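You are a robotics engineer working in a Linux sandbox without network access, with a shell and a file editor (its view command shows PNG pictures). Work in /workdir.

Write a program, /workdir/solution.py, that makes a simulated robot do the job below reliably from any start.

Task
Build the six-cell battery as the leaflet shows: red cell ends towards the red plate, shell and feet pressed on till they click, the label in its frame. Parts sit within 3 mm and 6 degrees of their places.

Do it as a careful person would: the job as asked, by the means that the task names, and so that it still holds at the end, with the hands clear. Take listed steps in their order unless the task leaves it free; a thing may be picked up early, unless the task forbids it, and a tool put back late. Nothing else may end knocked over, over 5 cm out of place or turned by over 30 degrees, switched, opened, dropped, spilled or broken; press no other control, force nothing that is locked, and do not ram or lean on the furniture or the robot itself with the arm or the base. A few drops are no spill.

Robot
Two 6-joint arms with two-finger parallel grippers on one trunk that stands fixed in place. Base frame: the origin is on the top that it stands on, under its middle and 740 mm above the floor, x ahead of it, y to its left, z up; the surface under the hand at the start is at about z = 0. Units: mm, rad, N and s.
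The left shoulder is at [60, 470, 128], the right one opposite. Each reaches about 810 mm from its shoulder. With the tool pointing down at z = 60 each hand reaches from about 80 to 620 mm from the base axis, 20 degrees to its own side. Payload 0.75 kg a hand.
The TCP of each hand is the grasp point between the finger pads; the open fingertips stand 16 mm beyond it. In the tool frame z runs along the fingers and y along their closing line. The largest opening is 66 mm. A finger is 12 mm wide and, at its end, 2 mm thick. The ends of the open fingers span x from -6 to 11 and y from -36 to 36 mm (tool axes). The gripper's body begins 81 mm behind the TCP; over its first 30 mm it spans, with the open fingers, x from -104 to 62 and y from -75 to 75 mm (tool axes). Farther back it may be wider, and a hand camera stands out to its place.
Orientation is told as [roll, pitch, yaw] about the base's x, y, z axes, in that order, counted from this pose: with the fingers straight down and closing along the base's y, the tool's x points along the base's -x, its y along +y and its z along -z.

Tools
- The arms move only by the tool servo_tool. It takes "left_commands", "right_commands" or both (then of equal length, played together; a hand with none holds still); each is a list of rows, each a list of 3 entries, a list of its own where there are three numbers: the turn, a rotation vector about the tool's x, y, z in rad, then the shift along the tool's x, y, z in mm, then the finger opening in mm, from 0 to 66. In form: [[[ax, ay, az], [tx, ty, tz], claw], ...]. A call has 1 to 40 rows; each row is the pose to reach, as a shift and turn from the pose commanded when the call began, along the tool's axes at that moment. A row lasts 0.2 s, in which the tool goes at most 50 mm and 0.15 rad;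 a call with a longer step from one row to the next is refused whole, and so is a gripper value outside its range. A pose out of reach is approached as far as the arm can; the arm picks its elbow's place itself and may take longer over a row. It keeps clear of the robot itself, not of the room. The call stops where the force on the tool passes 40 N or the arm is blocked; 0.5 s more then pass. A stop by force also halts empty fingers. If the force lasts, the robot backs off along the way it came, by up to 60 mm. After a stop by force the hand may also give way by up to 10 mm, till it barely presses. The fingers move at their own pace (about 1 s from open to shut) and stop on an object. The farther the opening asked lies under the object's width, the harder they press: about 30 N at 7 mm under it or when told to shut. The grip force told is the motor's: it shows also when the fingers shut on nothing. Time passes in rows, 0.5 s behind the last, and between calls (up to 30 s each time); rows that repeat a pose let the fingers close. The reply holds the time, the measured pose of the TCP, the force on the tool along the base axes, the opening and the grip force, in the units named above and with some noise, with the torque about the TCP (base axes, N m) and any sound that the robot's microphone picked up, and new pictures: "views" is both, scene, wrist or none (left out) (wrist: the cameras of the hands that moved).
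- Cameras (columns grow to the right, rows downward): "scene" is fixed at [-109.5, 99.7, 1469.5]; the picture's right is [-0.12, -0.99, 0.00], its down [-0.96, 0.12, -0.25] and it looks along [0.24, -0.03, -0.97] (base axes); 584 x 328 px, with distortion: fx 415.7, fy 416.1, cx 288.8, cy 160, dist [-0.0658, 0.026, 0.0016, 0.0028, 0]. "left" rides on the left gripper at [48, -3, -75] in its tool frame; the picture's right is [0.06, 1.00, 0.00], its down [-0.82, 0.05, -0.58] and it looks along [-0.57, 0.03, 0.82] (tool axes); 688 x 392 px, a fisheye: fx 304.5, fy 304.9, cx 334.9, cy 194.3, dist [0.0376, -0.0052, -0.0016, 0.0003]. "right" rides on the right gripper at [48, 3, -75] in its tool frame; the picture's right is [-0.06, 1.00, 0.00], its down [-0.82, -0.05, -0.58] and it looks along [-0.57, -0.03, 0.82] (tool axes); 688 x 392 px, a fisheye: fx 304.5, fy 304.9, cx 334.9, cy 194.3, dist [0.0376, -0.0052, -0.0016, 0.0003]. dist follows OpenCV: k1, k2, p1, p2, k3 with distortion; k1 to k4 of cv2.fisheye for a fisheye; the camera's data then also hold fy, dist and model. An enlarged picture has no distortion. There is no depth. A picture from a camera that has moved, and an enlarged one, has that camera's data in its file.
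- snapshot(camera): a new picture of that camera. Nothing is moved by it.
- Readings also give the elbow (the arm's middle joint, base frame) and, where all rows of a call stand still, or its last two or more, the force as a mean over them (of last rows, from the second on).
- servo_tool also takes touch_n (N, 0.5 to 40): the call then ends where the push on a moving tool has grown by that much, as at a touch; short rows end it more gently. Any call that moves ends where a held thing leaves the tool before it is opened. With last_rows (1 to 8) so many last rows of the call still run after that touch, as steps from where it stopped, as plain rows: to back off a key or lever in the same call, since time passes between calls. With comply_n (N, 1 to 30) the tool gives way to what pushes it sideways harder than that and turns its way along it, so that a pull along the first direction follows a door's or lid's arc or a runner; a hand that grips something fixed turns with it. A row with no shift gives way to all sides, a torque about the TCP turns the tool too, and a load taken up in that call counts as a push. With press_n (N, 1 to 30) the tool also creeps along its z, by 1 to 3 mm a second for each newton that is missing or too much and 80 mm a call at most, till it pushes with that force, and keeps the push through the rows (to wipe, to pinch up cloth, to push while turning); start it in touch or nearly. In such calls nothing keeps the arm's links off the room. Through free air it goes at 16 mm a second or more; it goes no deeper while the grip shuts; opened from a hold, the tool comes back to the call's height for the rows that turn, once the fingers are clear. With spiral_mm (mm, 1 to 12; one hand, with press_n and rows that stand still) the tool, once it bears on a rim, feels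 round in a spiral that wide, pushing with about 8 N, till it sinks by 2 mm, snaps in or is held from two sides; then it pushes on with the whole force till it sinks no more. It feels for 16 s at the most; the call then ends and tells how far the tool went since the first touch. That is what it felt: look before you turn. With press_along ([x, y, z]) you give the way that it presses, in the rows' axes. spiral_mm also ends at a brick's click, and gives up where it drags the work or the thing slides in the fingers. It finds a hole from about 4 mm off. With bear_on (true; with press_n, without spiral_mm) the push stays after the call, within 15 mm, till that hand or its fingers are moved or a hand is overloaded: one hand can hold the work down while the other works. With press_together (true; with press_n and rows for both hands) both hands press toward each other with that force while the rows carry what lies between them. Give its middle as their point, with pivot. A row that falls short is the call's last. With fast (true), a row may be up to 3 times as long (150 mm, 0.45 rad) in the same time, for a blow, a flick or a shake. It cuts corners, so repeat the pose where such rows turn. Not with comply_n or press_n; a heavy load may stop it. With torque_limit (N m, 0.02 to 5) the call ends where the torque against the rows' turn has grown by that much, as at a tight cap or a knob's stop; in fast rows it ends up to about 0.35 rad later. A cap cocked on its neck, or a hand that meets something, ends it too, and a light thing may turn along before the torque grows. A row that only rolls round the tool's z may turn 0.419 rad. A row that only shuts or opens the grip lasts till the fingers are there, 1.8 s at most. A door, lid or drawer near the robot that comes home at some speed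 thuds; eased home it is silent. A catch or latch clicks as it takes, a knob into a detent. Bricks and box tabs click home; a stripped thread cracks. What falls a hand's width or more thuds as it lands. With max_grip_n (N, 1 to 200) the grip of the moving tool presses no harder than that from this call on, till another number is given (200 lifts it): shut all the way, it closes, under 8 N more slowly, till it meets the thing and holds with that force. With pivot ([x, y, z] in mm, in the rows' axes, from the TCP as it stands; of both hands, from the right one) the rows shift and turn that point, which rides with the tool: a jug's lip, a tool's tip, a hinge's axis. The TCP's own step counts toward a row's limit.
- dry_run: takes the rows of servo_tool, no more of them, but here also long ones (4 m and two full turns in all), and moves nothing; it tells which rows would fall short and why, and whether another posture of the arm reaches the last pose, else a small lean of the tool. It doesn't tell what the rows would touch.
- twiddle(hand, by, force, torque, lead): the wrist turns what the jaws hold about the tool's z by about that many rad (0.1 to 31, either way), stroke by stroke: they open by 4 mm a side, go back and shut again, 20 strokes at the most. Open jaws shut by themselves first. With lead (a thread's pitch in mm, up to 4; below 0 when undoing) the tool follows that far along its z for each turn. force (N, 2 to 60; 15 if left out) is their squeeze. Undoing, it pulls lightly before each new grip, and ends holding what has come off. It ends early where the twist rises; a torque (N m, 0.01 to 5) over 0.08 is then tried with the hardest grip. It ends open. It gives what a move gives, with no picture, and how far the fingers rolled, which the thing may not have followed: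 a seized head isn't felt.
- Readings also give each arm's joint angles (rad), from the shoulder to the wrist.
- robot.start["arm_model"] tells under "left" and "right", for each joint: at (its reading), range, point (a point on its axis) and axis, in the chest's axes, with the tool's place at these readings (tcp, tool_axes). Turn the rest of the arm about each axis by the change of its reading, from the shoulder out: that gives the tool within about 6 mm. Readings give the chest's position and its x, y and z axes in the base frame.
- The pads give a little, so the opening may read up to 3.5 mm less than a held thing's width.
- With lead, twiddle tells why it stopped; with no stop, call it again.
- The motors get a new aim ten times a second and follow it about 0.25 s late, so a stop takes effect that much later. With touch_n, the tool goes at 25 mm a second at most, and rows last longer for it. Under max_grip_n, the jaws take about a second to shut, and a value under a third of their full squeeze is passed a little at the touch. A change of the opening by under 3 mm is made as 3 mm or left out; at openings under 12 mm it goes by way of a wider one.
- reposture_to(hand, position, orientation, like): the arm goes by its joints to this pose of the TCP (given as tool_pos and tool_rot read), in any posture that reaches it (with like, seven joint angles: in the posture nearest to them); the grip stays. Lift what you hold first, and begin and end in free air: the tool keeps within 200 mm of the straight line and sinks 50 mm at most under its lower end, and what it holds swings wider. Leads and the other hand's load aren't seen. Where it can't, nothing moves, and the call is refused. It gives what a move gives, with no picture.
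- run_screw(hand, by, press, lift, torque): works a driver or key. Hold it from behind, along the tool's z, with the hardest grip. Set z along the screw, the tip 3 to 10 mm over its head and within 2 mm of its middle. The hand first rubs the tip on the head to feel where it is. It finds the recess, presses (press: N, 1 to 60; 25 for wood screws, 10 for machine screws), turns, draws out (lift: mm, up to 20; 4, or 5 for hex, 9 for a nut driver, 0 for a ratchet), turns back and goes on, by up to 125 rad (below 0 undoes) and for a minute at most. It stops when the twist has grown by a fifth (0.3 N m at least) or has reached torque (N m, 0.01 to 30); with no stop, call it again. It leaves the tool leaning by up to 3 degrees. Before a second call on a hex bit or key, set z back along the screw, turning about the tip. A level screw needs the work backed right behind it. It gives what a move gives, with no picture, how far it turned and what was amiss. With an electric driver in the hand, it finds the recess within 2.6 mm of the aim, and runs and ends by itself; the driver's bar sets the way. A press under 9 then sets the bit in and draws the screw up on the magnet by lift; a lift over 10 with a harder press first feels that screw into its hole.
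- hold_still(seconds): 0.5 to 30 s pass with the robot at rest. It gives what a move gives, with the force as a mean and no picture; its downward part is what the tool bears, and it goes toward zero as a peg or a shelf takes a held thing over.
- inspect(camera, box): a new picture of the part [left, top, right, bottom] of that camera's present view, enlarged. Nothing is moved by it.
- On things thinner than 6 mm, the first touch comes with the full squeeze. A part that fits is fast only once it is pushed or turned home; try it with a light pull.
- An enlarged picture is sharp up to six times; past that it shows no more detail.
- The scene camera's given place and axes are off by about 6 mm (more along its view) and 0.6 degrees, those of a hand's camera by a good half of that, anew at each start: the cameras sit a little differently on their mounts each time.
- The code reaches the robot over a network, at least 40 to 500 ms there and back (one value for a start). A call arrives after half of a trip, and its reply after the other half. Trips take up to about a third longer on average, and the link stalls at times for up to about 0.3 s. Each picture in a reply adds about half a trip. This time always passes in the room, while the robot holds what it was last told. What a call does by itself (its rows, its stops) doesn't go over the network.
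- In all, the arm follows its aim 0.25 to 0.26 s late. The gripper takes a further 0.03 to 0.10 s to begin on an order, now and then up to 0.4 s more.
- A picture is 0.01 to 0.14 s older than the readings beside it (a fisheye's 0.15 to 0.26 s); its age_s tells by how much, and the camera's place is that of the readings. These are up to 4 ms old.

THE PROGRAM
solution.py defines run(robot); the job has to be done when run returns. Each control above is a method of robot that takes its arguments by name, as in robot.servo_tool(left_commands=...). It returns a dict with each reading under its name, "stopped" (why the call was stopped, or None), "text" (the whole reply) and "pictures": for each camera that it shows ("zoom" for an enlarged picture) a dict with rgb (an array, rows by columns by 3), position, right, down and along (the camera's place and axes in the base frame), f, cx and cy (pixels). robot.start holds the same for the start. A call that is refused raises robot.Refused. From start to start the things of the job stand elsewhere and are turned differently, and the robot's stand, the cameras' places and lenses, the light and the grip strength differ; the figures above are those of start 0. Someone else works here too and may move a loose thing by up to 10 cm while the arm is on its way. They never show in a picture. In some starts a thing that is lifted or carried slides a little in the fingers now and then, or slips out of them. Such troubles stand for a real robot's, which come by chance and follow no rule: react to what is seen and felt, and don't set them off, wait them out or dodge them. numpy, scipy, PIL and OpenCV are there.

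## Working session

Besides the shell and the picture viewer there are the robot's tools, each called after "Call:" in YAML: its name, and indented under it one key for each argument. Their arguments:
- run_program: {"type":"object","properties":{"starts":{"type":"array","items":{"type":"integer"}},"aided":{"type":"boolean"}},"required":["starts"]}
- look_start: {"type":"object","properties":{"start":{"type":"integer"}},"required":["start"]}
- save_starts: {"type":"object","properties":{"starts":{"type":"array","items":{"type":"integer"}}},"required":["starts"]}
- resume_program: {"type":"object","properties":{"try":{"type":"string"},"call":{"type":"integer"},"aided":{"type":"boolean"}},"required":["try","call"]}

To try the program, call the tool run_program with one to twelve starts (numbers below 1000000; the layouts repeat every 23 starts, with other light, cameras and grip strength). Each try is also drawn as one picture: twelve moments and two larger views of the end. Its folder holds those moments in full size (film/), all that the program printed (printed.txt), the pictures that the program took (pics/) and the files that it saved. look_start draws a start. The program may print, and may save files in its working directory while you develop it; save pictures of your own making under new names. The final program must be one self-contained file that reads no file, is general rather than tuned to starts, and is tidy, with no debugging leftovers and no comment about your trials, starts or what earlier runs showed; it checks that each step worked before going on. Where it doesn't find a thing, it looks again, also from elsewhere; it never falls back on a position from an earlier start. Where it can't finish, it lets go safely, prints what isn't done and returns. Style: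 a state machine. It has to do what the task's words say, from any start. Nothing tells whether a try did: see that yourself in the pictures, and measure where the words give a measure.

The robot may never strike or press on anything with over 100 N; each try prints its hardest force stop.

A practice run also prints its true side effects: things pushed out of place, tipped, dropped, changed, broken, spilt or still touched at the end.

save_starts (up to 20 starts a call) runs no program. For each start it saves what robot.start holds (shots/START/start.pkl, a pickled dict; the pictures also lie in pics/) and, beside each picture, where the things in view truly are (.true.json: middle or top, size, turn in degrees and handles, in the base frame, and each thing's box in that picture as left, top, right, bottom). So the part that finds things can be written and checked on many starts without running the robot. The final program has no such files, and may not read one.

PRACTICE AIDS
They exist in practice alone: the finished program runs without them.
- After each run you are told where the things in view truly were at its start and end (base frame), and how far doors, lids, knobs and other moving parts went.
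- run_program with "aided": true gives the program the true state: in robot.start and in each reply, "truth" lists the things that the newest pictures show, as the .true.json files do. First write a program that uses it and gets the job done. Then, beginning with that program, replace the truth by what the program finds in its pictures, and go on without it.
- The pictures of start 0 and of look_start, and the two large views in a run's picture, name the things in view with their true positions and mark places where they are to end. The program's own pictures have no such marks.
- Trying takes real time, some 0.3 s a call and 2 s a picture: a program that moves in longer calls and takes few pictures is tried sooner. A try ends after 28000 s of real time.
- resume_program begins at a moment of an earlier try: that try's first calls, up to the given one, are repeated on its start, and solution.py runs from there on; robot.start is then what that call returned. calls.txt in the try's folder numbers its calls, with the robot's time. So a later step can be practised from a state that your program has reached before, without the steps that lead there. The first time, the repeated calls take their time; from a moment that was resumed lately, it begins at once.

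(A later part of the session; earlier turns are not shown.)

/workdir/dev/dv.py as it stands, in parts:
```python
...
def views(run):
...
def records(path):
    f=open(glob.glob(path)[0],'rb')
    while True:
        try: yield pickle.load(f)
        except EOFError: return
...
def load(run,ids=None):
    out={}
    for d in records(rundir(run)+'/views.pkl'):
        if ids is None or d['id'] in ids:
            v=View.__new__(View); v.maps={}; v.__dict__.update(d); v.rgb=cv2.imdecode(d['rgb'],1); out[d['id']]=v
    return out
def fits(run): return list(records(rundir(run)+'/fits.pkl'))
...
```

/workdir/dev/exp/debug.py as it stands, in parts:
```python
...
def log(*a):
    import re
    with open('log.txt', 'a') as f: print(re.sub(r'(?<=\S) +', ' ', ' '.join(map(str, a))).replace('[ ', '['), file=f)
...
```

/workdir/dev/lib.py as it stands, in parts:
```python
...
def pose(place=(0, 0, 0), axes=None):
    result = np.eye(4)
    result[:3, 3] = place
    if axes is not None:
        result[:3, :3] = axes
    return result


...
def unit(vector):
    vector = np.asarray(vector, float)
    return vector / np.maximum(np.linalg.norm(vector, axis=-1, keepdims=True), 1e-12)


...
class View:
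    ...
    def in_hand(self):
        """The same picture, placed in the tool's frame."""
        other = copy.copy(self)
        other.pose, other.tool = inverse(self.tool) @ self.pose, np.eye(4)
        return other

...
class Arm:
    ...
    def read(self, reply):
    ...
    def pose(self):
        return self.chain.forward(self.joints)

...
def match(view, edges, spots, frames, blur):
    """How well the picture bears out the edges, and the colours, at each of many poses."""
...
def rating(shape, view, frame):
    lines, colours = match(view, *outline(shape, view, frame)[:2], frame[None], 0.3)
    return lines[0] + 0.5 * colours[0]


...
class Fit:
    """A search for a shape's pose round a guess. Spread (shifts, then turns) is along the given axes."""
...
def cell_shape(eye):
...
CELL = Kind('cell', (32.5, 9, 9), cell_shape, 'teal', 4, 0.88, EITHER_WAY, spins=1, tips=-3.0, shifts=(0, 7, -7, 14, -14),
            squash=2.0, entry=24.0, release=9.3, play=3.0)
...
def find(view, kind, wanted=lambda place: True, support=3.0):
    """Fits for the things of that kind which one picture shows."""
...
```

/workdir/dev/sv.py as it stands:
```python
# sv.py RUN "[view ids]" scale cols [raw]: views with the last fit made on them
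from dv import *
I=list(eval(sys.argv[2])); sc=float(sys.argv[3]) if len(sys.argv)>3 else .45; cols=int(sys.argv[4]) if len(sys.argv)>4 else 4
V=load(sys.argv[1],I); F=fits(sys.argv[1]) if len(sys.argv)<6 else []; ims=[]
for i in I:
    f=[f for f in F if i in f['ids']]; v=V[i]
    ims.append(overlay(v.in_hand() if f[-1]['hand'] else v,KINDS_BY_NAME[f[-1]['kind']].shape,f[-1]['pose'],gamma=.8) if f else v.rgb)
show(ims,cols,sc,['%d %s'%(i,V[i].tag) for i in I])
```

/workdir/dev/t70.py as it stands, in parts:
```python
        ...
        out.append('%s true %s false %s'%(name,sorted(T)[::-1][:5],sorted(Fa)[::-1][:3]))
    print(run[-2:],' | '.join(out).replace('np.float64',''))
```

View /workdir/pics/m.png

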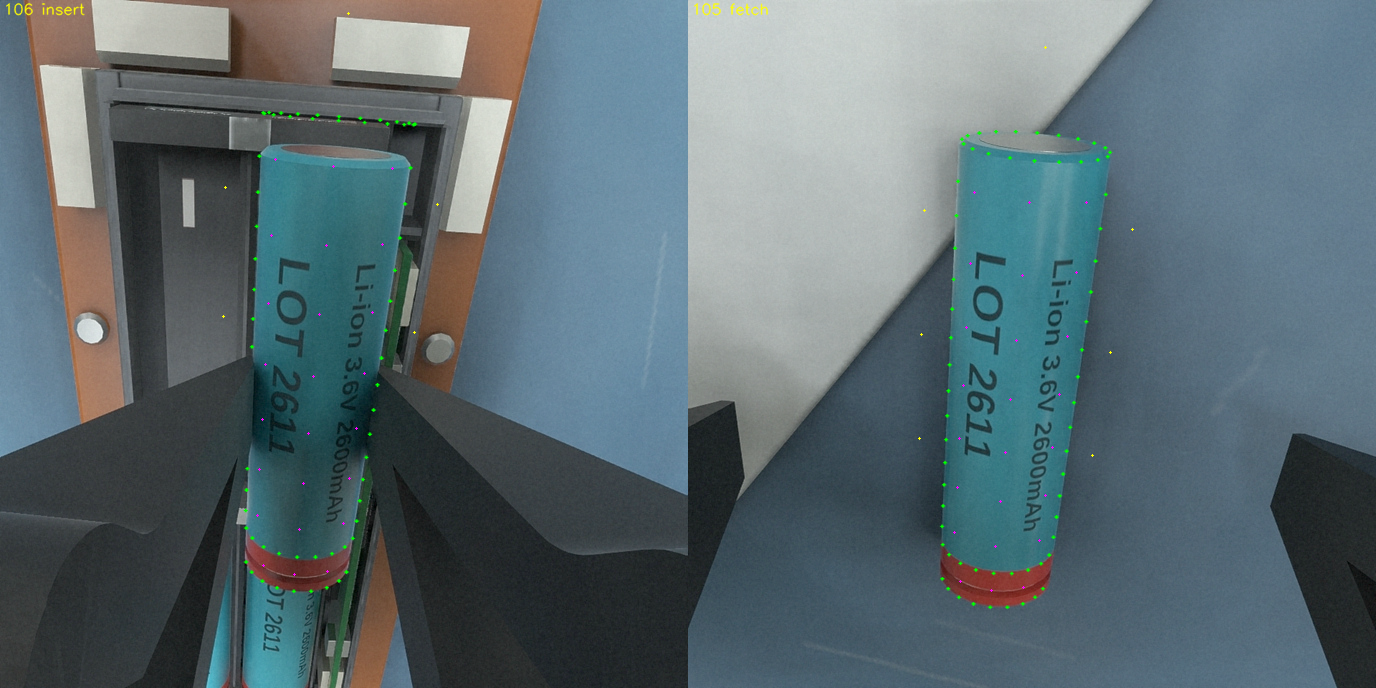

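```bash
cd /workdir/dev; cat > t86.py <<'EOF'
import re,glob,sys,numpy as np
n=0
for f in sorted(sum((glob.glob('/workdir/runs/%s*/log.txt'%p) for p in sys.argv[1:]),[])):
    L=open(f).read().split('\n'); st=''; P=[]
    for l in L:
        if l.startswith('#'): st=l.split(' ',3)[3]
        m=re.match(r'\s+fit measure_load v\[(\d+)\] (\S+) \((\S+) (\S+)\) moved \[(.*)\]',l)
        if m: P.append((int(m[1]),st,float(m[2]),float(m[3]),np.array(m[5].split(),float)))
    for a,b in zip(P,P[1:]):
        if a[0]==b[0]:
            n+=1
            d=np.abs(a[4]-b[4])
            if d[:3].max()>1.0 and b[2]>a[2] or np.abs(a[4][:3]).max()>2: print(f.split('/')[3],a[0],a[1][:26],'%.2f(%.2f)'%a[2:4],a[4][[0,2,4]],'-> %.2f(%.2f)'%b[2:4],b[4][[0,2,4]], 'TAKEN' if b[2]>a[2]+.05 and b[3]>a[3]-.03 else '')
print(n)
EOF
python t86.py 034 035 036 037 038 039 040
```

```text
034_start30 55 insert white plate [-35. - 1.05(0.57) [ 0.5  0.1 -4.9] -> 1.07(0.67) [ 1.3 -2.2 -2. ] 
034_start30 94 insert cell [70. -15.] 1.00(0.54) [ 0.2  0.1 -1.8] -> 1.02(0.56) [ 0.2 -2.7 -3.7] 
034_start31 64 relay red plate [105. -4.] 1.12(0.65) [ 1.4 -2.1 -1.7] -> 1.14(0.66) [ 1.6 -2.7 -2. ] 
034_start31 120 insert foot [-90. 0.5] 0.72(0.32) [ 0.1 -1.1  1.6] -> 0.86(0.46) [  4.6  -5.1 -13. ] TAKEN
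034_start34 101 insert cell [-70. 7.] 1.18(0.68) [ 0.2 -0.2 -0.7] -> 1.20(0.70) [0.2 1.  2.7] 
034_start35 68 insert red plate [105. -4. 1.10(0.65) [ 1.1 -1.5 -0.3] -> 1.12(0.67) [ 1.9 -2.7 -1.9] 
034_start35 88 insert cell [70. -15.] 1.00(0.54) [ 0.7  0.7 -1.7] -> 1.01(0.60) [4.5 2.4 0.2] 
034_start35 111 insert cell [-70. -15.] 1.11(0.70) [ 0.1 -0.3 -0.3] -> 1.12(0.71) [0.2 0.9 3.2] 
034_start35 121 insert foot [-90. 0.5] 0.83(0.44) [ 0.3 -0.8 -0.2] -> 0.85(0.46) [ 0.5 -1.9 -1.4] 
034_start36 63 insert red plate [105. -4. 1.04(0.60) [ 0.5 -0.5  0.6] -> 1.05(0.61) [ 1.8 -2.4 -2.2] 
034_start36 68 insert board [-30. 22.2] 0.84(0.48) [ 0.7 -2.4 -2.6] -> 0.87(0.49) [ 0.7 -2.4 -2.8] 
034_start36 73 insert connector [70. 22.2 1.10(0.66) [0.  0.  0.3] -> 1.12(0.67) [ 0.9 -1.2 -1.5] 
034_start36 120 insert foot [-90. 0.5] 0.88(0.39) [ 0.2 -1.3  1.3] -> 0.94(0.45) [ 0.9 -2.7  0.4] TAKEN
034_start49 47 insert black plate [-105.  1.06(0.62) [ 0.2 -0.2  0.6] -> 1.07(0.63) [ 1.  -1.5 -1.1] 
034_start49 54 insert white plate [-35. - 1.03(0.62) [-0.7 -1.4  1.4] -> 1.05(0.58) [ 0.8 -3.7 -2. ] 
036_start37 46 insert black plate [-105.  1.01(0.57) [-0.2 -0.3  1.6] -> 1.03(0.61) [ 0.9 -1.8 -0.5] 
036_start37 63 insert white plate [35. -4 1.11(0.70) [ 1.7 -2.  -3.1] -> 1.13(0.73) [ 2.2 -3.4 -2.9] 
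036_start37 71 insert red plate [105. -4. 1.12(0.68) [ 0.1 -1.1  0.4] -> 1.18(0.72) [ 1.8 -3.6 -2.8] TAKEN
036_start37 76 insert board [-30. 22.2] 0.75(0.31) [ 0.9 -1.1 -1. ] -> 0.88(0.44) [ 0.3 -2.8  2.8] TAKEN
036_start37 81 insert connector [70. 22.2 1.11(0.68) [ 0.4 -0.1 -0.3] -> 1.12(0.68) [ 1.5 -1.6 -2.2] 
036_start38 60 insert white plate [35. -4 1.02(0.61) [-0.8 -0.6  3.2] -> 1.03(0.58) [ 0.6 -2.8 -0.4] 
036_start38 65 relay red plate [105. -4.] 0.96(0.55) [-0.3 -3.2  3.2] -> 1.02(0.55) [ 0.9 -5.1  0.1] TAKEN
036_start38 78 insert connector [70. 22.2 1.08(0.67) [ 0.1 -0.2  0.3] -> 1.09(0.67) [ 0.9 -1.4 -1.4] 
036_start39 48 insert black plate [-105.  0.89(0.52) [-0.3  0.5  2.7] -> 1.02(0.63) [  2.9  -1.5 -13.7] TAKEN
036_start39 60 insert white plate [35. -4 1.02(0.57) [ 0.2 -2.4 -1.3] -> 1.05(0.60) [ 0.5 -3.3 -1.1] 
036_start39 65 insert red plate [105. -4. 1.08(0.66) [ 0.1 -3.   0.2] -> 1.14(0.66) [ 1.2 -4.6 -2.4] TAKEN
036_start39 75 insert connector [70. 22.2 1.07(0.66) [0.1 0.1 0.6] -> 1.08(0.66) [ 2.2 -2.3 -1.9] 
036_start42 65 relay red plate [105. -4.] 1.07(0.61) [ 0.9 -3.  -2.2] -> 1.12(0.65) [ 1.3 -3.9 -2.5] 
036_start42 88 insert cell [70. -15.] 0.97(0.53) [ 0.6  0.7 -1.7] -> 0.99(0.54) [ 1.2 -0.8 -5.9] 
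036_start43 46 insert black plate [-105.  0.95(0.53) [-0. -0.  0.] -> 0.97(0.56) [ 0.7 -1.2 -0.8] 
036_start43 75 insert connector [70. 22.2 1.14(0.69) [-0.  -0.3  0. ] -> 1.16(0.70) [ 0.9 -1.5 -1.7] 
036_start43 105 insert cell [-70. -15.] 1.06(0.68) [-0.9  2.5  1.1] -> 1.10(0.69) [-0.9  2.8  1.8] 
037_start44 46 insert black plate [-105.  1.00(0.57) [-0.6 -0.   1.4] -> 1.01(0.59) [ 1.5 -3.1 -1.8] 
037_start44 58 relay white plate [35. -4. 0.94(0.58) [ 1.  -0.8 -2.7] -> 0.97(0.62) [ 1.5 -2.2 -1.8] 
037_start44 66 relay red plate [105. -4.] 1.05(0.61) [ 1.5 -2.1 -0.3] -> 1.05(0.60) [ 1.2 -1.8  0.6] 
037_start44 108 insert cell [0. -15.] 0.29(0.31) [-4.6 -3.5  1.9] -> 0.39(0.40) [-3.8 -8.3  6.9] TAKEN
037_start44 114 insert cell [0. -15.] 0.86(0.51) [-3.3 -0.1  6.7] -> 1.02(0.65) [-0.2 -0.6 10.5] TAKEN
037_start45 46 insert black plate [-105.  0.96(0.53) [ 0.5 -2.5 -2.2] -> 0.98(0.54) [-2.4  0.4  7.3] 
037_start45 53 insert white plate [-35. - 0.99(0.60) [ 0.2 -0.5  1. ] -> 1.00(0.62) [ 1.6 -2.6 -1.6] 
037_start47 41 insert black plate [-105.  0.75(0.59) [-1.9  2.6  4.8] -> 0.79(0.65) [-0.6  5.6 -4. ] 
037_start47 48 insert white plate [-35. - 0.76(0.65) [-0.2 -0.   0. ] -> 0.83(0.42) [-3.1 -2.1 31.8] 
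037_start47 49 insert white plate [-35. - 0.64(0.35) [-0.4 -1.9  0.8] -> 0.66(0.43) [ 2.  -3.9  4.8] 
037_start50 48 insert black plate [-105.  0.99(0.58) [ 0.  -0.2  1. ] -> 1.00(0.59) [ 1.2 -2.  -1.6] 
037_start50 55 insert white plate [-35. - 1.02(0.58) [ 0.7 -0.7 -4.8] -> 1.03(0.62) [ 1.6 -3.8 -1.7] 
037_start50 113 insert cell [-70. -15.] 1.06(0.64) [ 0.9 -0.6  1.7] -> 1.11(0.69) [0.9 0.5 4.5] 
037_start62 73 insert connector [70. 22.2 1.04(0.65) [ 0.5 -0.6 -0.2] -> 1.06(0.67) [ 1.8 -2.  -1.6] 
037_start62 83 insert cell [70. -15.] 1.08(0.66) [-0.2  0.1 -0. ] -> 1.09(0.67) [-0.2 -1.1 -3.1] 
038_start44 46 insert black plate [-105.  0.89(0.53) [-3.2 -0.8  3.7] -> 0.92(0.51) [ 0.6 -6.6 -1.3] 
038_start44 48 insert black plate [-105.  0.76(0.47) [-1.4  0.8  2.1] -> 0.78(0.46) [ -5.3  -1.9 -15.5] 
038_start44 52 relay black plate [-105. - 0.84(0.46) [ 0.3 -1.7 -1.8] -> 0.89(0.50) [ 1.7 -4.2 -6.5] 
038_start44 64 insert white plate [-35. - 1.06(0.65) [-0.9 -1.5  3.4] -> 1.12(0.69) [ 0.6 -4.2 -1.6] TAKEN
038_start44 69 relay white plate [35. -4. 0.93(0.58) [ 0.5 -1.7 -0.7] -> 0.95(0.64) [ 1.1 -3.1 -0.4] 
038_start44 77 relay red plate [105. -4.] 1.07(0.63) [ 1.1 -2.1 -1.2] -> 1.04(0.60) [ 1.6 -3.  -1.8] 
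038_start44 80 insert red plate [105. -4. 1.12(0.67) [ 0.  -0.3  1.2] -> 1.15(0.70) [ 1.6 -2.6 -1.9] 
038_start44 90 insert connector [70. 22.2 1.02(0.64) [-0.2 -0.4  0.3] -> 1.05(0.66) [ 0.9 -1.9 -1.7] 
038_start44 100 insert cell [70. -15.] 1.00(0.58) [ 0.4 -2.8 -3.1] -> 1.05(0.59) [ 0.3 -3.1 -3. ] 
038_start45 53 insert white plate [-35. - 1.09(0.67) [ 0.8 -2.2 -2. ] -> 1.07(0.64) [ 1.2 -2.9 -2.2] 
038_start45 58 relay white plate [35. -4. 1.03(0.60) [ 1.5 -2.3 -0.4] -> 1.06(0.62) [ 2. -3. -1.] 
038_start45 66 relay red plate [105. -4.] 0.89(0.44) [-0.  -1.2  1.3] -> 0.92(0.47) [ 2.4 -4.7 -3.2] 
038_start47 64 relay red plate [105. -4.] 1.12(0.68) [ 0.6 -1.2  0.5] -> 1.13(0.69) [ 1.5 -2.5 -1.4] 
038_start63 47 insert black plate [-105.  0.98(0.58) [-0.3 -0.8  2.2] -> 1.01(0.63) [ 2.  -4.  -1.5] 
038_start63 77 relay connector [70. 22.2] 0.95(0.61) [-0.9 -2.   1.3] -> 0.98(0.65) [ 2.1 -4.7 -0.8] 
038_start63 85 insert cell [70. 7.] 1.13(0.64) [0.  0.4 1.2] -> 1.16(0.69) [-2.9  3.8  0.2] 
038_start63 110 insert cell [-70. -15.] 1.03(0.64) [-0.   0.8  1.7] -> 1.07(0.68) [-1.1  2.4  1.9] 
038_start67 61 insert white plate [35. -4 0.96(0.63) [ 1.2 -1.9 -1.6] -> 1.02(0.68) [ 1.7 -3.  -2.3] TAKEN
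038_start67 71 insert red plate [105. -4. 1.06(0.62) [-0.8  0.4  3.4] -> 1.07(0.63) [ 0.4 -2.1 -0.1] 
038_start67 81 insert connector [70. 22.2 1.07(0.68) [-0.  -0.1  0.3] -> 1.08(0.69) [ 1.  -1.5 -1.5] 
038_start67 91 relay cell [70. -15.] 1.09(0.60) [-0.1  0.   2.9] -> 1.10(0.61) [ 0.3 -2.3  1.7] 
038_start70 56 relay white plate [35. -4. 1.00(0.62) [-0.1 -2.1  0.3] -> 1.04(0.63) [ 0.8 -3.4 -1.7] 
038_start70 59 insert white plate [35. -4 0.95(0.62) [ 1.1 -1.5 -1.7] -> 0.97(0.63) [ 2.  -3.1 -3.7] 
040_start74 46 insert black plate [-105.  0.96(0.53) [ 0.2 -0.8  0.1] -> 0.99(0.56) [ 1.5 -2.7 -1.3] 
040_start78 66 relay red plate [105. -4.] 1.11(0.67) [ 0.8 -2.2 -1.6] -> 1.14(0.69) [ 1.1 -2.7 -1.9] 
040_start78 112 insert cell [-70. -15.] 1.05(0.59) [ 0.5 -0.   0. ] -> 1.11(0.66) [3.8 1.8 2.8] TAKEN
040_start83 69 insert red plate [105. -4. 1.16(0.72) [-0.3 -1.7  1.1] -> 1.18(0.74) [ 1.1 -3.6 -1.5] 
040_start83 84 insert cell [70. 7.] 1.12(0.66) [-0.5  2.1  4.5] -> 1.16(0.67) [-0.5  2.3  4.8] 
040_start88 60 relay white plate [35. -4. 0.96(0.56) [ 0.6 -1.  -3.2] -> 1.00(0.62) [ 1.  -2.8 -2.7] 
040_start88 68 relay red plate [105. -4.] 1.13(0.65) [ 0.5 -2.3 -1. ] -> 1.16(0.67) [ 1.  -3.2 -1.9] 
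040_start88 81 insert connector [70. 22.2 1.08(0.68) [-0.1 -0.1  0.1] -> 1.12(0.72) [-1.6  1.9  2.7] 
040_start90 70 relay red plate [105. -4.] 1.05(0.61) [-0.3 -2.   1.3] -> 1.12(0.68) [ 1.5 -4.8 -1.9] TAKEN
040_start90 73 insert red plate [105. -4. 1.12(0.68) [ 0.1 -1.8  1.5] -> 1.13(0.67) [ 1.  -3.3 -0.7] 
040_start90 83 insert connector [70. 22.2 1.09(0.66) [ 0.8 -2.1 -1. ] -> 1.11(0.66) [ 1.  -2.3 -1.3] 
040_start91 106 insert cell [-70. 7.] 1.16(0.68) [-0.3  0.   0.7] -> 1.21(0.73) [-4.2  2.5 -3.2] 
040_start91 131 insert foot [90. 0.5] 1.15(0.67) [ 0.5 -2.2  2. ] -> 1.18(0.69) [ 0.6 -2.7  2. ] 
040_start93 44 insert black plate [-105.  0.92(0.51) [-0.2 -0.4  0.5] -> 0.95(0.52) [ 1.6 -3.1 -3.1] 
040_start93 129 insert cell [-70. 7.] 1.10(0.60) [0.  0.5 0.2] -> 1.12(0.63) [0.  1.6 3.3] 
573
```

```bash
cd /workdir/dev; cat dv.py | head -60; grep -n "v\[112\]" -A8 ../runs/040_start78/log.txt | cut -c1-160 | head -14; python sv.py 040_start78 "[112]" 1.0 1
```

```text
import sys,glob,pickle; sys.path.insert(0,'/workdir/dev')
from lib import *
np.set_printoptions(precision=2,suppress=True,linewidth=200)
def views(run):
    f=open(glob.glob(f'/workdir/runs/{run}/views.pkl' if '_' in run else f'/workdir/runs/{run}*/views.pkl')[0],'rb'); out=[]
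    while True:
        try: d=pickle.load(f)
        except EOFError: break
        v=View.__new__(View); v.cast=np.zeros(2); v.maps={}; v.__dict__.update(d); v.height=max(v.read[2,3],100); v.rgb=cv2.imdecode(d['rgb'],1); out.append(v)
    for side in ('left','right'):
        C=[]
        for v in out:
            if v.side==side and v.tag=='cal':
                P=apply(v.jig,grid((-80,-70,-60,-10,0,10,60,70,80),LANES,(10,))); m=v.sees(P)
                if m.sum()>3: C.append(np.median(lookup(v.smooth(),v.project(P[m])),0))
        if C:
            l=np.log(np.median(C,0)+8)
            for v in out:
                if v.side==side: v.cast=l[[0,2]]-l[1]
    return out
def show(ims,cols=2,scale=1.0,tags=None,out='/workdir/pics/m.png',gamma=1.0):
    ims=[cv2.resize(np.ascontiguousarray(i),None,fx=scale,fy=scale,interpolation=cv2.INTER_CUBIC if scale>1 else cv2.INTER_AREA) for i in ims]
    ims=[np.dstack([i]*3) if i.ndim==2 else i for i in ims]
    if gamma!=1: ims=[(255*(i/255.)**gamma).astype(np.uint8) for i in ims]
    h=max(i.shape[0] for i in ims); w=max(i.shape[1] for i in ims); rows=(len(ims)+cols-1)//cols
    W=np.zeros((h*rows,w*cols,3),np.uint8)
    for k,i in enumerate(ims):
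        i=i.copy()
        if tags: cv2.putText(i,str(tags[k]),(3,14),0,0.5,(255,255,0),1,cv2.LINE_AA)
        W[(k//cols)*h:(k//cols)*h+i.shape[0],(k%cols)*w:(k%cols)*w+i.shape[1]]=i
    cv2.imwrite(out,W[...,::-1])
def ortho(v,frame,xr,yr,res=0.1,grid=5,gamma=1.0):
    """picture of the plane z=0 of frame; x to the right, y up"""
    xs=np.arange(xr[0],xr[1],res); ys=np.arange(yr[1],yr[0],-res)
    X,Y=np.meshgrid(xs,ys); u=v.project(apply(frame,np.dstack([X,Y,0*X]))).astype(np.float32)
    im=cv2.remap(v.rgb,u[...,0],u[...,1],cv2.INTER_CUBIC)
    im=(255*(im/255.)**gamma).astype(np.uint8)
    if grid:
        o=im.copy()
        for x in np.arange(np.ceil(xr[0]/grid)*grid,xr[1],grid):
            c=int(round((x-xr[0])/res)); cv2.line(o,(c,0),(c,im.shape[0]),(0,255,0),1)
        for y in np.arange(np.ceil(yr[0]/grid)*grid,yr[1],grid):
            c=int(round((yr[1]-y)/res)); cv2.line(o,(0,c),(im.shape[1],c),(0,255,0),1)
        im=cv2.addWeighted(im,.8,o,.2,0)
        g=grid*(2 if grid/res<40 else 1)
        for x in np.arange(np.ceil(xr[0]/g)*g,xr[1],g): cv2.putText(im,'%g'%x,(int((x-xr[0])/res)-8,im.shape[0]-4),0,0.4,(255,255,0),1,cv2.LINE_AA)
        for y in np.arange(np.ceil(yr[0]/g)*g,yr[1],g): cv2.putText(im,'%g'%y,(1,int((yr[1]-y)/res)+4),0,0.4,(255,255,0),1,cv2.LINE_AA)
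    return im
def plane(origin,x,y):
    x=np.array(x,float); y=np.array(y,float)
    return pose(origin,np.array([x,y,np.cross(x,y)]).T)
def refit(v):
    """turn a zoom so that the marks fall in place"""
    P=apply(v.jig,MARKS); u=v.project(P); im=v.rgb.astype(np.float32); obs=[]
    for k,(p,q) in enumerate(zip(P,u)):
        r=int(5.5*v.focal[0]/np.linalg.norm(p-v.pose[:3,3]))
        x,y=int(q[0]),int(q[1])
        if min(x,y)<r or max(x,y)>687-r: continue
        w=im[y-r:y+r,x-r:x+r]; s=w[...,0]-w[...,1] if k<6 else w.mean(2)
        s=s-np.median(s); m=s>0.5*np.percentile(s,99.5)
317:    fit measure_load v[112] 1.05 (0.59 0.93) moved [0.5 0. -0. 0. 0. -0.1]
318:    fit measure_load v[112] 1.11 (0.66 0.92) moved [3.8 -0.1 1.8 0. 2.8 0. ]
319-    settle l [-0.1 -0.2 -1.2 0.1 -0. -0.2] #688
320-    descend [-0.4 0.4 0.5] F [0.5 -0.4 -1.3] #692
321-    descend [-1. -1.1 -0.4] F [-1.2 4. -2.4] #697
322-    grip l 21.0 -> 21.0
323-#699 t1418 cpu108 check cell [-70. -15.]
324-    fit check v[113, 114] 1.01 (0.59 0.86) moved [-1.6 -0.7 0.4 0. -2.1 0.9] each ['0.97', '1.07'] vs truth [-1.4 1. 0.4] tilt 167
325-#705 t1438 cpu109 press cell [-70. -15.]
326-    grip l 12 -> 12.4
```

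View /workdir/pics/m.png

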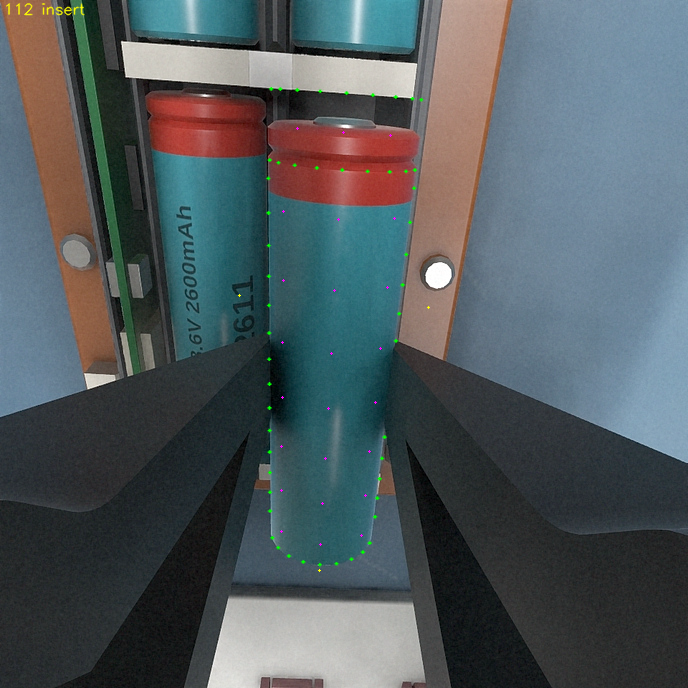

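```bash
cd /workdir/dev; sed -n 60,140p dv.py | grep -n "^def " ; cat > t87.py <<'EOF'
from dv import *
import collections,os
def new_shape(eye):
    edges,spots=cell_shape(eye)
    sight = unit(eye * (0, 1, 1) + 1e-6); aside = np.cross((1, 0, 0), sight)
    def band(xs, across):
        return np.array([(x, 0, 0) + a * aside + np.sqrt(max(81 - a * a, 0)) * sight for x in xs for a in across])
    return edges,[('teal', band(np.linspace(-21, 14, 6), (-6.5, 0, 6.5)), 0.35),('teal',band((-29.5,22.5),(-5,0,5)),0.25),('red',band((27,30),(-5,0,5)),0.4),spots[2]]
R=collections.defaultdict(list)
for d in sorted(glob.glob('/workdir/runs/%s*'%sys.argv[1])):
    run=os.path.basename(d); F=[f for f in fits(run) if f['kind']=='cell']
    V=load(run,sorted({i for f in F for i in f['ids']}))
    for k,f in enumerate(F):
        vs=[V[i].in_hand() if f['hand'] else V[i] for i in f['ids']]
        if f['score']>0.7:
            o,n=(np.mean([rating(s,v,f['pose']) for v in vs]) for s in (cell_shape,new_shape)); R[f['caller']].append((n-o,o,n,run,f['ids']))
        if f['hand'] and f['spread'][0]>3:
            a,b=(Fit(new_shape,vs,f['guess'],sp,np.eye(3)).run() for sp in (F[k-1]['spread'],f['spread']))
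            da,db=((x.pose-f['guess'])[[0,2],3] for x in (a,b))
            if np.abs(da).max()>1.5 or np.abs(db).max()>1.5: print(run,f['ids'],'%.2f'%a.score,da,'%.2f'%b.score,db,'TAKEN'*int(b.score>a.score+.05),flush=True)
    for v in V.values(): v.maps={}
for c,v in R.items(): print(c,len(v),np.percentile([x[0] for x in v],[0,5,50,95]).round(3),[(round(x[1],2),round(x[2],2),x[3],x[4]) for x in sorted(v)[:4]])
EOF
(OMP_NUM_THREADS=1 python t87.py 040 > /tmp/a.txt 2>&1 &  OMP_NUM_THREADS=1 python t87.py 038 > /tmp/b.txt 2>&1; wait); cat /tmp/a.txt /tmp/b.txt | sed 's/np.float64//g'
```

```text
8:def overlay(v,shape,frame,crop=None,zoom=1,gamma=1.0):
20:def records(path):
25:def rundir(run): return f'/workdir/runs/{run}' if '_' in run else f'/workdir/runs/{run}*'
26:def load(run,ids=None):
32:def fits(run): return list(records(rundir(run)+'/fits.pkl'))
33:def six(T): return np.r_[T[:3, 3], np.degrees(rotation_vector(T[:3, :3]))]
34:def job_at(run,call,name=None):
040_start74 [89] 0.94 [0.55 0.55] 1.00 [-0.12  4.16] TAKEN
040_start78 [92] 1.05 [-0.12  1.8 ] 1.06 [-0.14  1.92] 
040_start83 [84] 1.12 [ 0.48 -2.13] 1.16 [ 0.53 -2.3 ] 
040_start83 [108] 1.10 [-0.1  -1.57] 1.14 [-0.06 -1.72] 
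040_start87 [113] 1.07 [-1.21  0.82] 1.06 [-1.15  1.95] 
040_start87 [118] 1.14 [-0.17  1.73] 1.15 [-0.2   1.91] 
040_start90 [88] 1.17 [ 0.96 -1.77] 1.19 [ 1.07 -2.14] 
040_start91 [91] 1.01 [-0.03  1.8 ] 1.02 [-0.06  1.93] 
040_start93 [111] 1.09 [-0.21  1.77] 1.10 [-0.24  1.93] 
040_start93 [129] 1.11 [-0.03 -0.37] 1.12 [-0.03 -1.65] 
locate 51 [-0.01 -0.01  0.    0.  ] [((1.2), (1.18), '040_start87', [116]), ((1.11), (1.11), '040_start93', [114]), ((1.24), (1.23), '040_start78', [105]), ((1.21), (1.2), '040_start83', [114])]
fetch 51 [-0.03 -0.02 -0.    0.  ] [((1.03), (1.0), '040_start74', [87, 88]), ((0.99), (0.96), '040_start88', [99, 100]), ((1.01), (0.99), '040_start83', [87, 88]), ((1.09), (1.07), '040_start74', [97, 98])]
measure_load 98 [-0.16 -0.06  0.    0.  ] [((1.12), (0.96), '040_start78', [112]), ((1.13), (1.03), '040_start78', [107]), ((1.13), (1.03), '040_start78', [107]), ((1.01), (0.95), '040_start74', [89])]
check 49 [-0.05 -0.01  0.    0.  ] [((0.89), (0.84), '040_start91', [107, 108]), ((1.04), (1.02), '040_start87', [119, 120]), ((1.07), (1.06), '040_start90', [101, 102]), ((0.95), (0.95), '040_start93', [130, 131])]
038_start40 [114] 1.13 [ 1.69 -1.7 ] 1.13 [ 0.51 -0.29] 
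038_start44 [100] 1.00 [0.36 2.75] 1.05 [0.3  3.11] 
038_start44 [110] 1.19 [-0.06 -1.81] 1.20 [-0.02 -1.93] 
038_start47 [113] 1.11 [ 0.09 -1.68] 1.12 [ 0.14 -1.79] 
038_start63 [110] 1.08 [ 1.32 -2.  ] 1.11 [ 1.4  -2.21] 
038_start67 [91] 1.08 [-0.02  2.01] 1.10 [-0.04  2.38] 
038_start68 [101] 1.15 [-0.39  1.59] 1.17 [-0.42  1.69] 
038_start68 [114] 1.16 [0.43 1.77] 1.18 [0.38 1.88] 
038_start70 [147] 0.95 [1.05 1.25] 1.01 [ 1.36 -1.97] TAKEN
locate 63 [-0.02 -0.01  0.    0.  ] [((1.12), (1.1), '038_start70', [145]), ((1.14), (1.12), '038_start70', [143]), ((1.08), (1.07), '038_start70', [121]), ((1.2), (1.19), '038_start67', [107])]
fetch 62 [-0.05 -0.01 -0.    0.  ] [((1.05), (1.0), '038_start68', [112, 113]), ((1.14), (1.12), '038_start70', [109, 110]), ((1.01), (1.0), '038_start44', [98, 99]), ((1.09), (1.08), '038_start67', [102, 103])]
note_all 3 [-0.15 -0.15 -0.09 -0.01] [((0.77), (0.61), '038_start47', [118]), ((0.75), (0.65), '038_start40', [86]), ((0.88), (0.88), '038_start47', [117])]
measure_load 96 [-0.05 -0.01  0.    0.02] [((1.18), (1.13), '038_start63', [85]), ((1.09), (1.07), '038_start47', [126]), ((1.09), (1.07), '038_start47', [126]), ((1.14), (1.13), '038_start67', [104])]
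check 46 [-0.07 -0.01  0.    0.  ] [((0.8), (0.74), '038_start47', [114, 115]), ((1.14), (1.11), '038_start67', [105, 106]), ((1.09), (1.07), '038_start47', [127, 128]), ((1.11), (1.11), '038_start70', [148, 149])]
```

```bash
cd /workdir/dev; grep -h "v\[89\]" -A4 ../runs/040_start74/log.txt | cut -c1-150|head -8; grep -h "v\[107\]" -A4 ../runs/040_start78/log.txt | cut -c1-150|head -8; python sv.py 040_start74 "[89]" 1.0 1; cp ../pics/m.png /tmp/a.png; python sv.py 040_start78 "[107]" 1.0 1; python -c "
import cv2,numpy as np
cv2.imwrite('/workdir/pics/m.png',np.hstack([cv2.imread('/tmp/a.png'),cv2.imread('/workdir/pics/m.png')]))"
```

```text
    fit measure_load v[89] 1.00 (0.55 0.93) moved [0.4 -0.1 -0.4 0. -0.5 -0.3]
    fit measure_load v[89] 1.00 (0.55 0.93) moved [0.4 -0.1 -0.5 0. -0.5 -0.3]
    settle r [0.2 0.4 0.1 0.2 0. 0. ] #473
    descend [0.1 0.1 0.4] F [0.4 -0.8 1.7] #477
    descend [0.4 -0.2 -1.6] F [1.3 1.3 -0.7] #480
    grip r 20.9 -> 20.8
    fit measure_load v[107] 1.12 (0.66 0.93) moved [-0.2 -0. 0.4 -0. -2. 0.1]
    fit measure_load v[107] 1.12 (0.66 0.94) moved [-0.3 -0. 0.7 -0. -3.6 0.1]
    settle l [-0.7 0.6 -1. 0. 0.1 0.1] #647
    descend [0.3 -0.2 0.3] F [1.1 -1.9 -0.6] #650
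    descend [1.4 0.5 0.5] F [-0.7 1.3 -0.8] #653
    grip l 21.0 -> 21.0
```

View /workdir/pics/m.png

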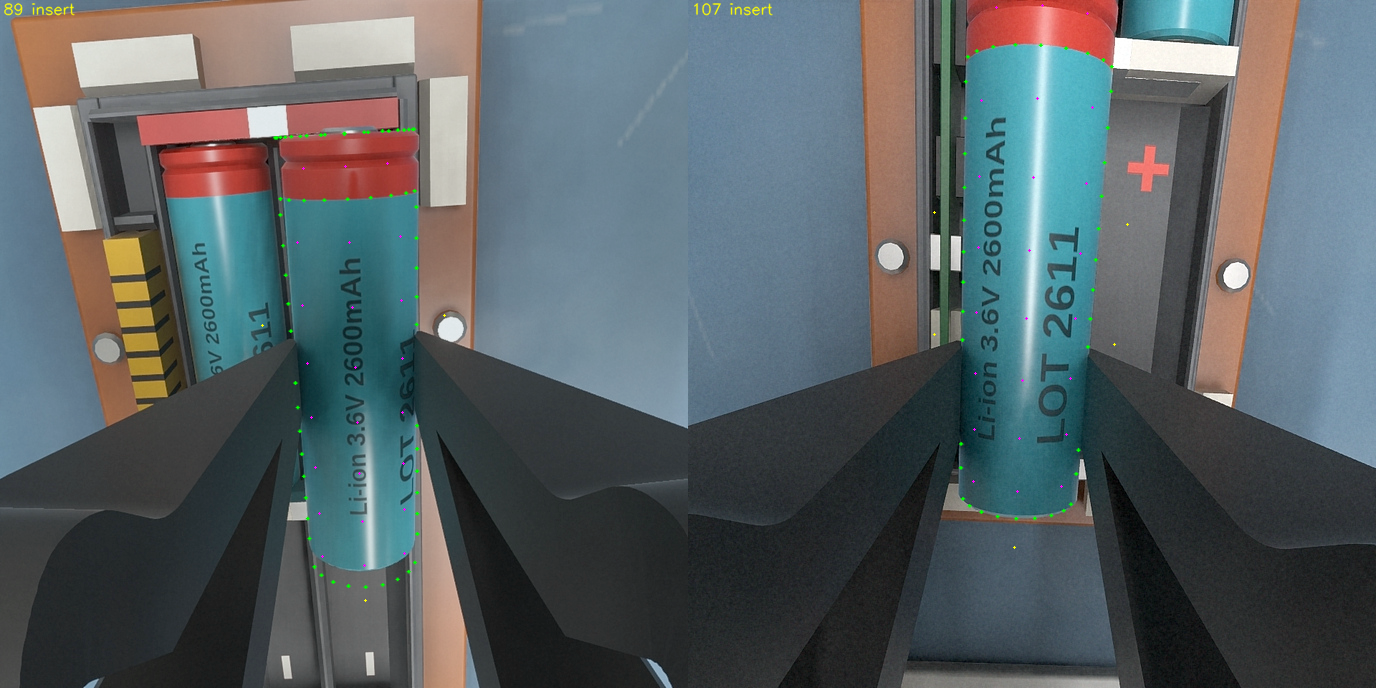

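```bash
cd /workdir/dev; cat > t88.py <<'EOF'
from dv import *
import os
src=open('t87.py').read(); exec(src[src.index('def new_shape'):src.index('R=coll')])
out=[]
for d in sorted(glob.glob('/workdir/runs/%s*'%sys.argv[1])):
    run=os.path.basename(d); ids=[v['id'] for v in records(d+'/views.pkl') if v['tag'] in('survey',)]
    V=load(run,ids); T={tuple(t['centre']):t for v in V.values() for t in v.truth if 'cell' in t['name']}
    res=[]
    for shape in (cell_shape,new_shape):
        CELL.shape=shape; F=[f for v in V.values() for f in find(v,CELL)]
        P=[]
        for c in T:
            if all(np.linalg.norm(np.subtract(c,p))>8 for p in P): P.append(c)
        res.append([max([f.score for f in F if np.linalg.norm(f.pose[:2,3]-c[:2])<14],default=0) for c in P]+[max([f.score for f in F if all(np.linalg.norm(f.pose[:2,3]-c[:2])>14 for c in P)],default=0)])
    print(run,np.array(res[0]),np.array(res[1]),flush=True)
EOF
(OMP_NUM_THREADS=1 python t88.py 040 > /tmp/a.txt 2>&1 &  OMP_NUM_THREADS=1 python t88.py 038 > /tmp/b.txt 2>&1; wait); cat /tmp/a.txt /tmp/b.txt
```

```text
040_start74 [1.19 0.96 1.04 1.08 1.07 1.18 0.67] [1.15 0.92 1.01 1.04 1.05 1.14 0.62]
040_start78 [0.93 1.14 0.93 1.1  1.17 1.08 0.63] [0.89 1.12 0.9  1.05 1.13 1.04 0.61]
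040_start83 [1.   1.12 1.04 1.15 0.95 1.07 0.68] [0.96 1.08 1.   1.13 0.92 1.04 0.67]
040_start87 [1.04 1.05 0.86 1.05 1.03 0.83 0.64] [1.01 1.   0.82 1.02 1.   0.8  0.58]
040_start88 [1.11 1.07 1.04 1.09 0.92 1.06 0.69] [1.08 1.04 1.01 1.04 0.89 1.02 0.67]
040_start90 [0.96 1.1  0.92 1.05 1.15 1.12 0.67] [0.91 1.05 0.88 1.02 1.12 1.08 0.66]
040_start91 [1.08 0.96 1.07 1.1  1.11 1.01 0.68] [1.03 0.92 1.05 1.06 1.08 0.99 0.65]
040_start93 [1.04 1.15 1.07 1.02 1.08 0.9  0.65] [1.01 1.11 1.04 0.97 1.04 0.86 0.6 ]
038_start40 [1.06 1.12 1.1  1.14 1.02 1.05 0.59] [1.02 1.1  1.07 1.11 0.97 1.01 0.59]
038_start44 [0.94 1.12 0.91 1.07 1.09 1.11 0.67] [0.9  1.1  0.87 1.04 1.06 1.07 0.63]
038_start45 [1.08 0.91 1.01 1.11 1.19 0.96 0.63] [1.05 0.87 0.98 1.07 1.16 0.94 0.58]
038_start47 [1.09 1.12 1.05 0.98 1.1  0.91 0.71] [1.06 1.09 1.03 0.93 1.08 0.85 0.65]
038_start63 [1.08 1.08 1.09 1.17 1.03 1.05 0.61] [1.04 1.06 1.06 1.14 0.99 1.01 0.6 ]
038_start67 [0.97 1.11 0.92 1.01 1.13 1.11 0.65] [0.93 1.08 0.86 0.98 1.09 1.07 0.65]
038_start68 [1.08 0.94 1.05 1.14 1.19 1.   0.66] [1.06 0.92 1.02 1.1  1.16 0.95 0.63]
038_start70 [1.06 1.1  1.01 0.97 1.07 0.94 0.68] [1.03 1.06 0.99 0.93 1.04 0.89 0.63]
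```

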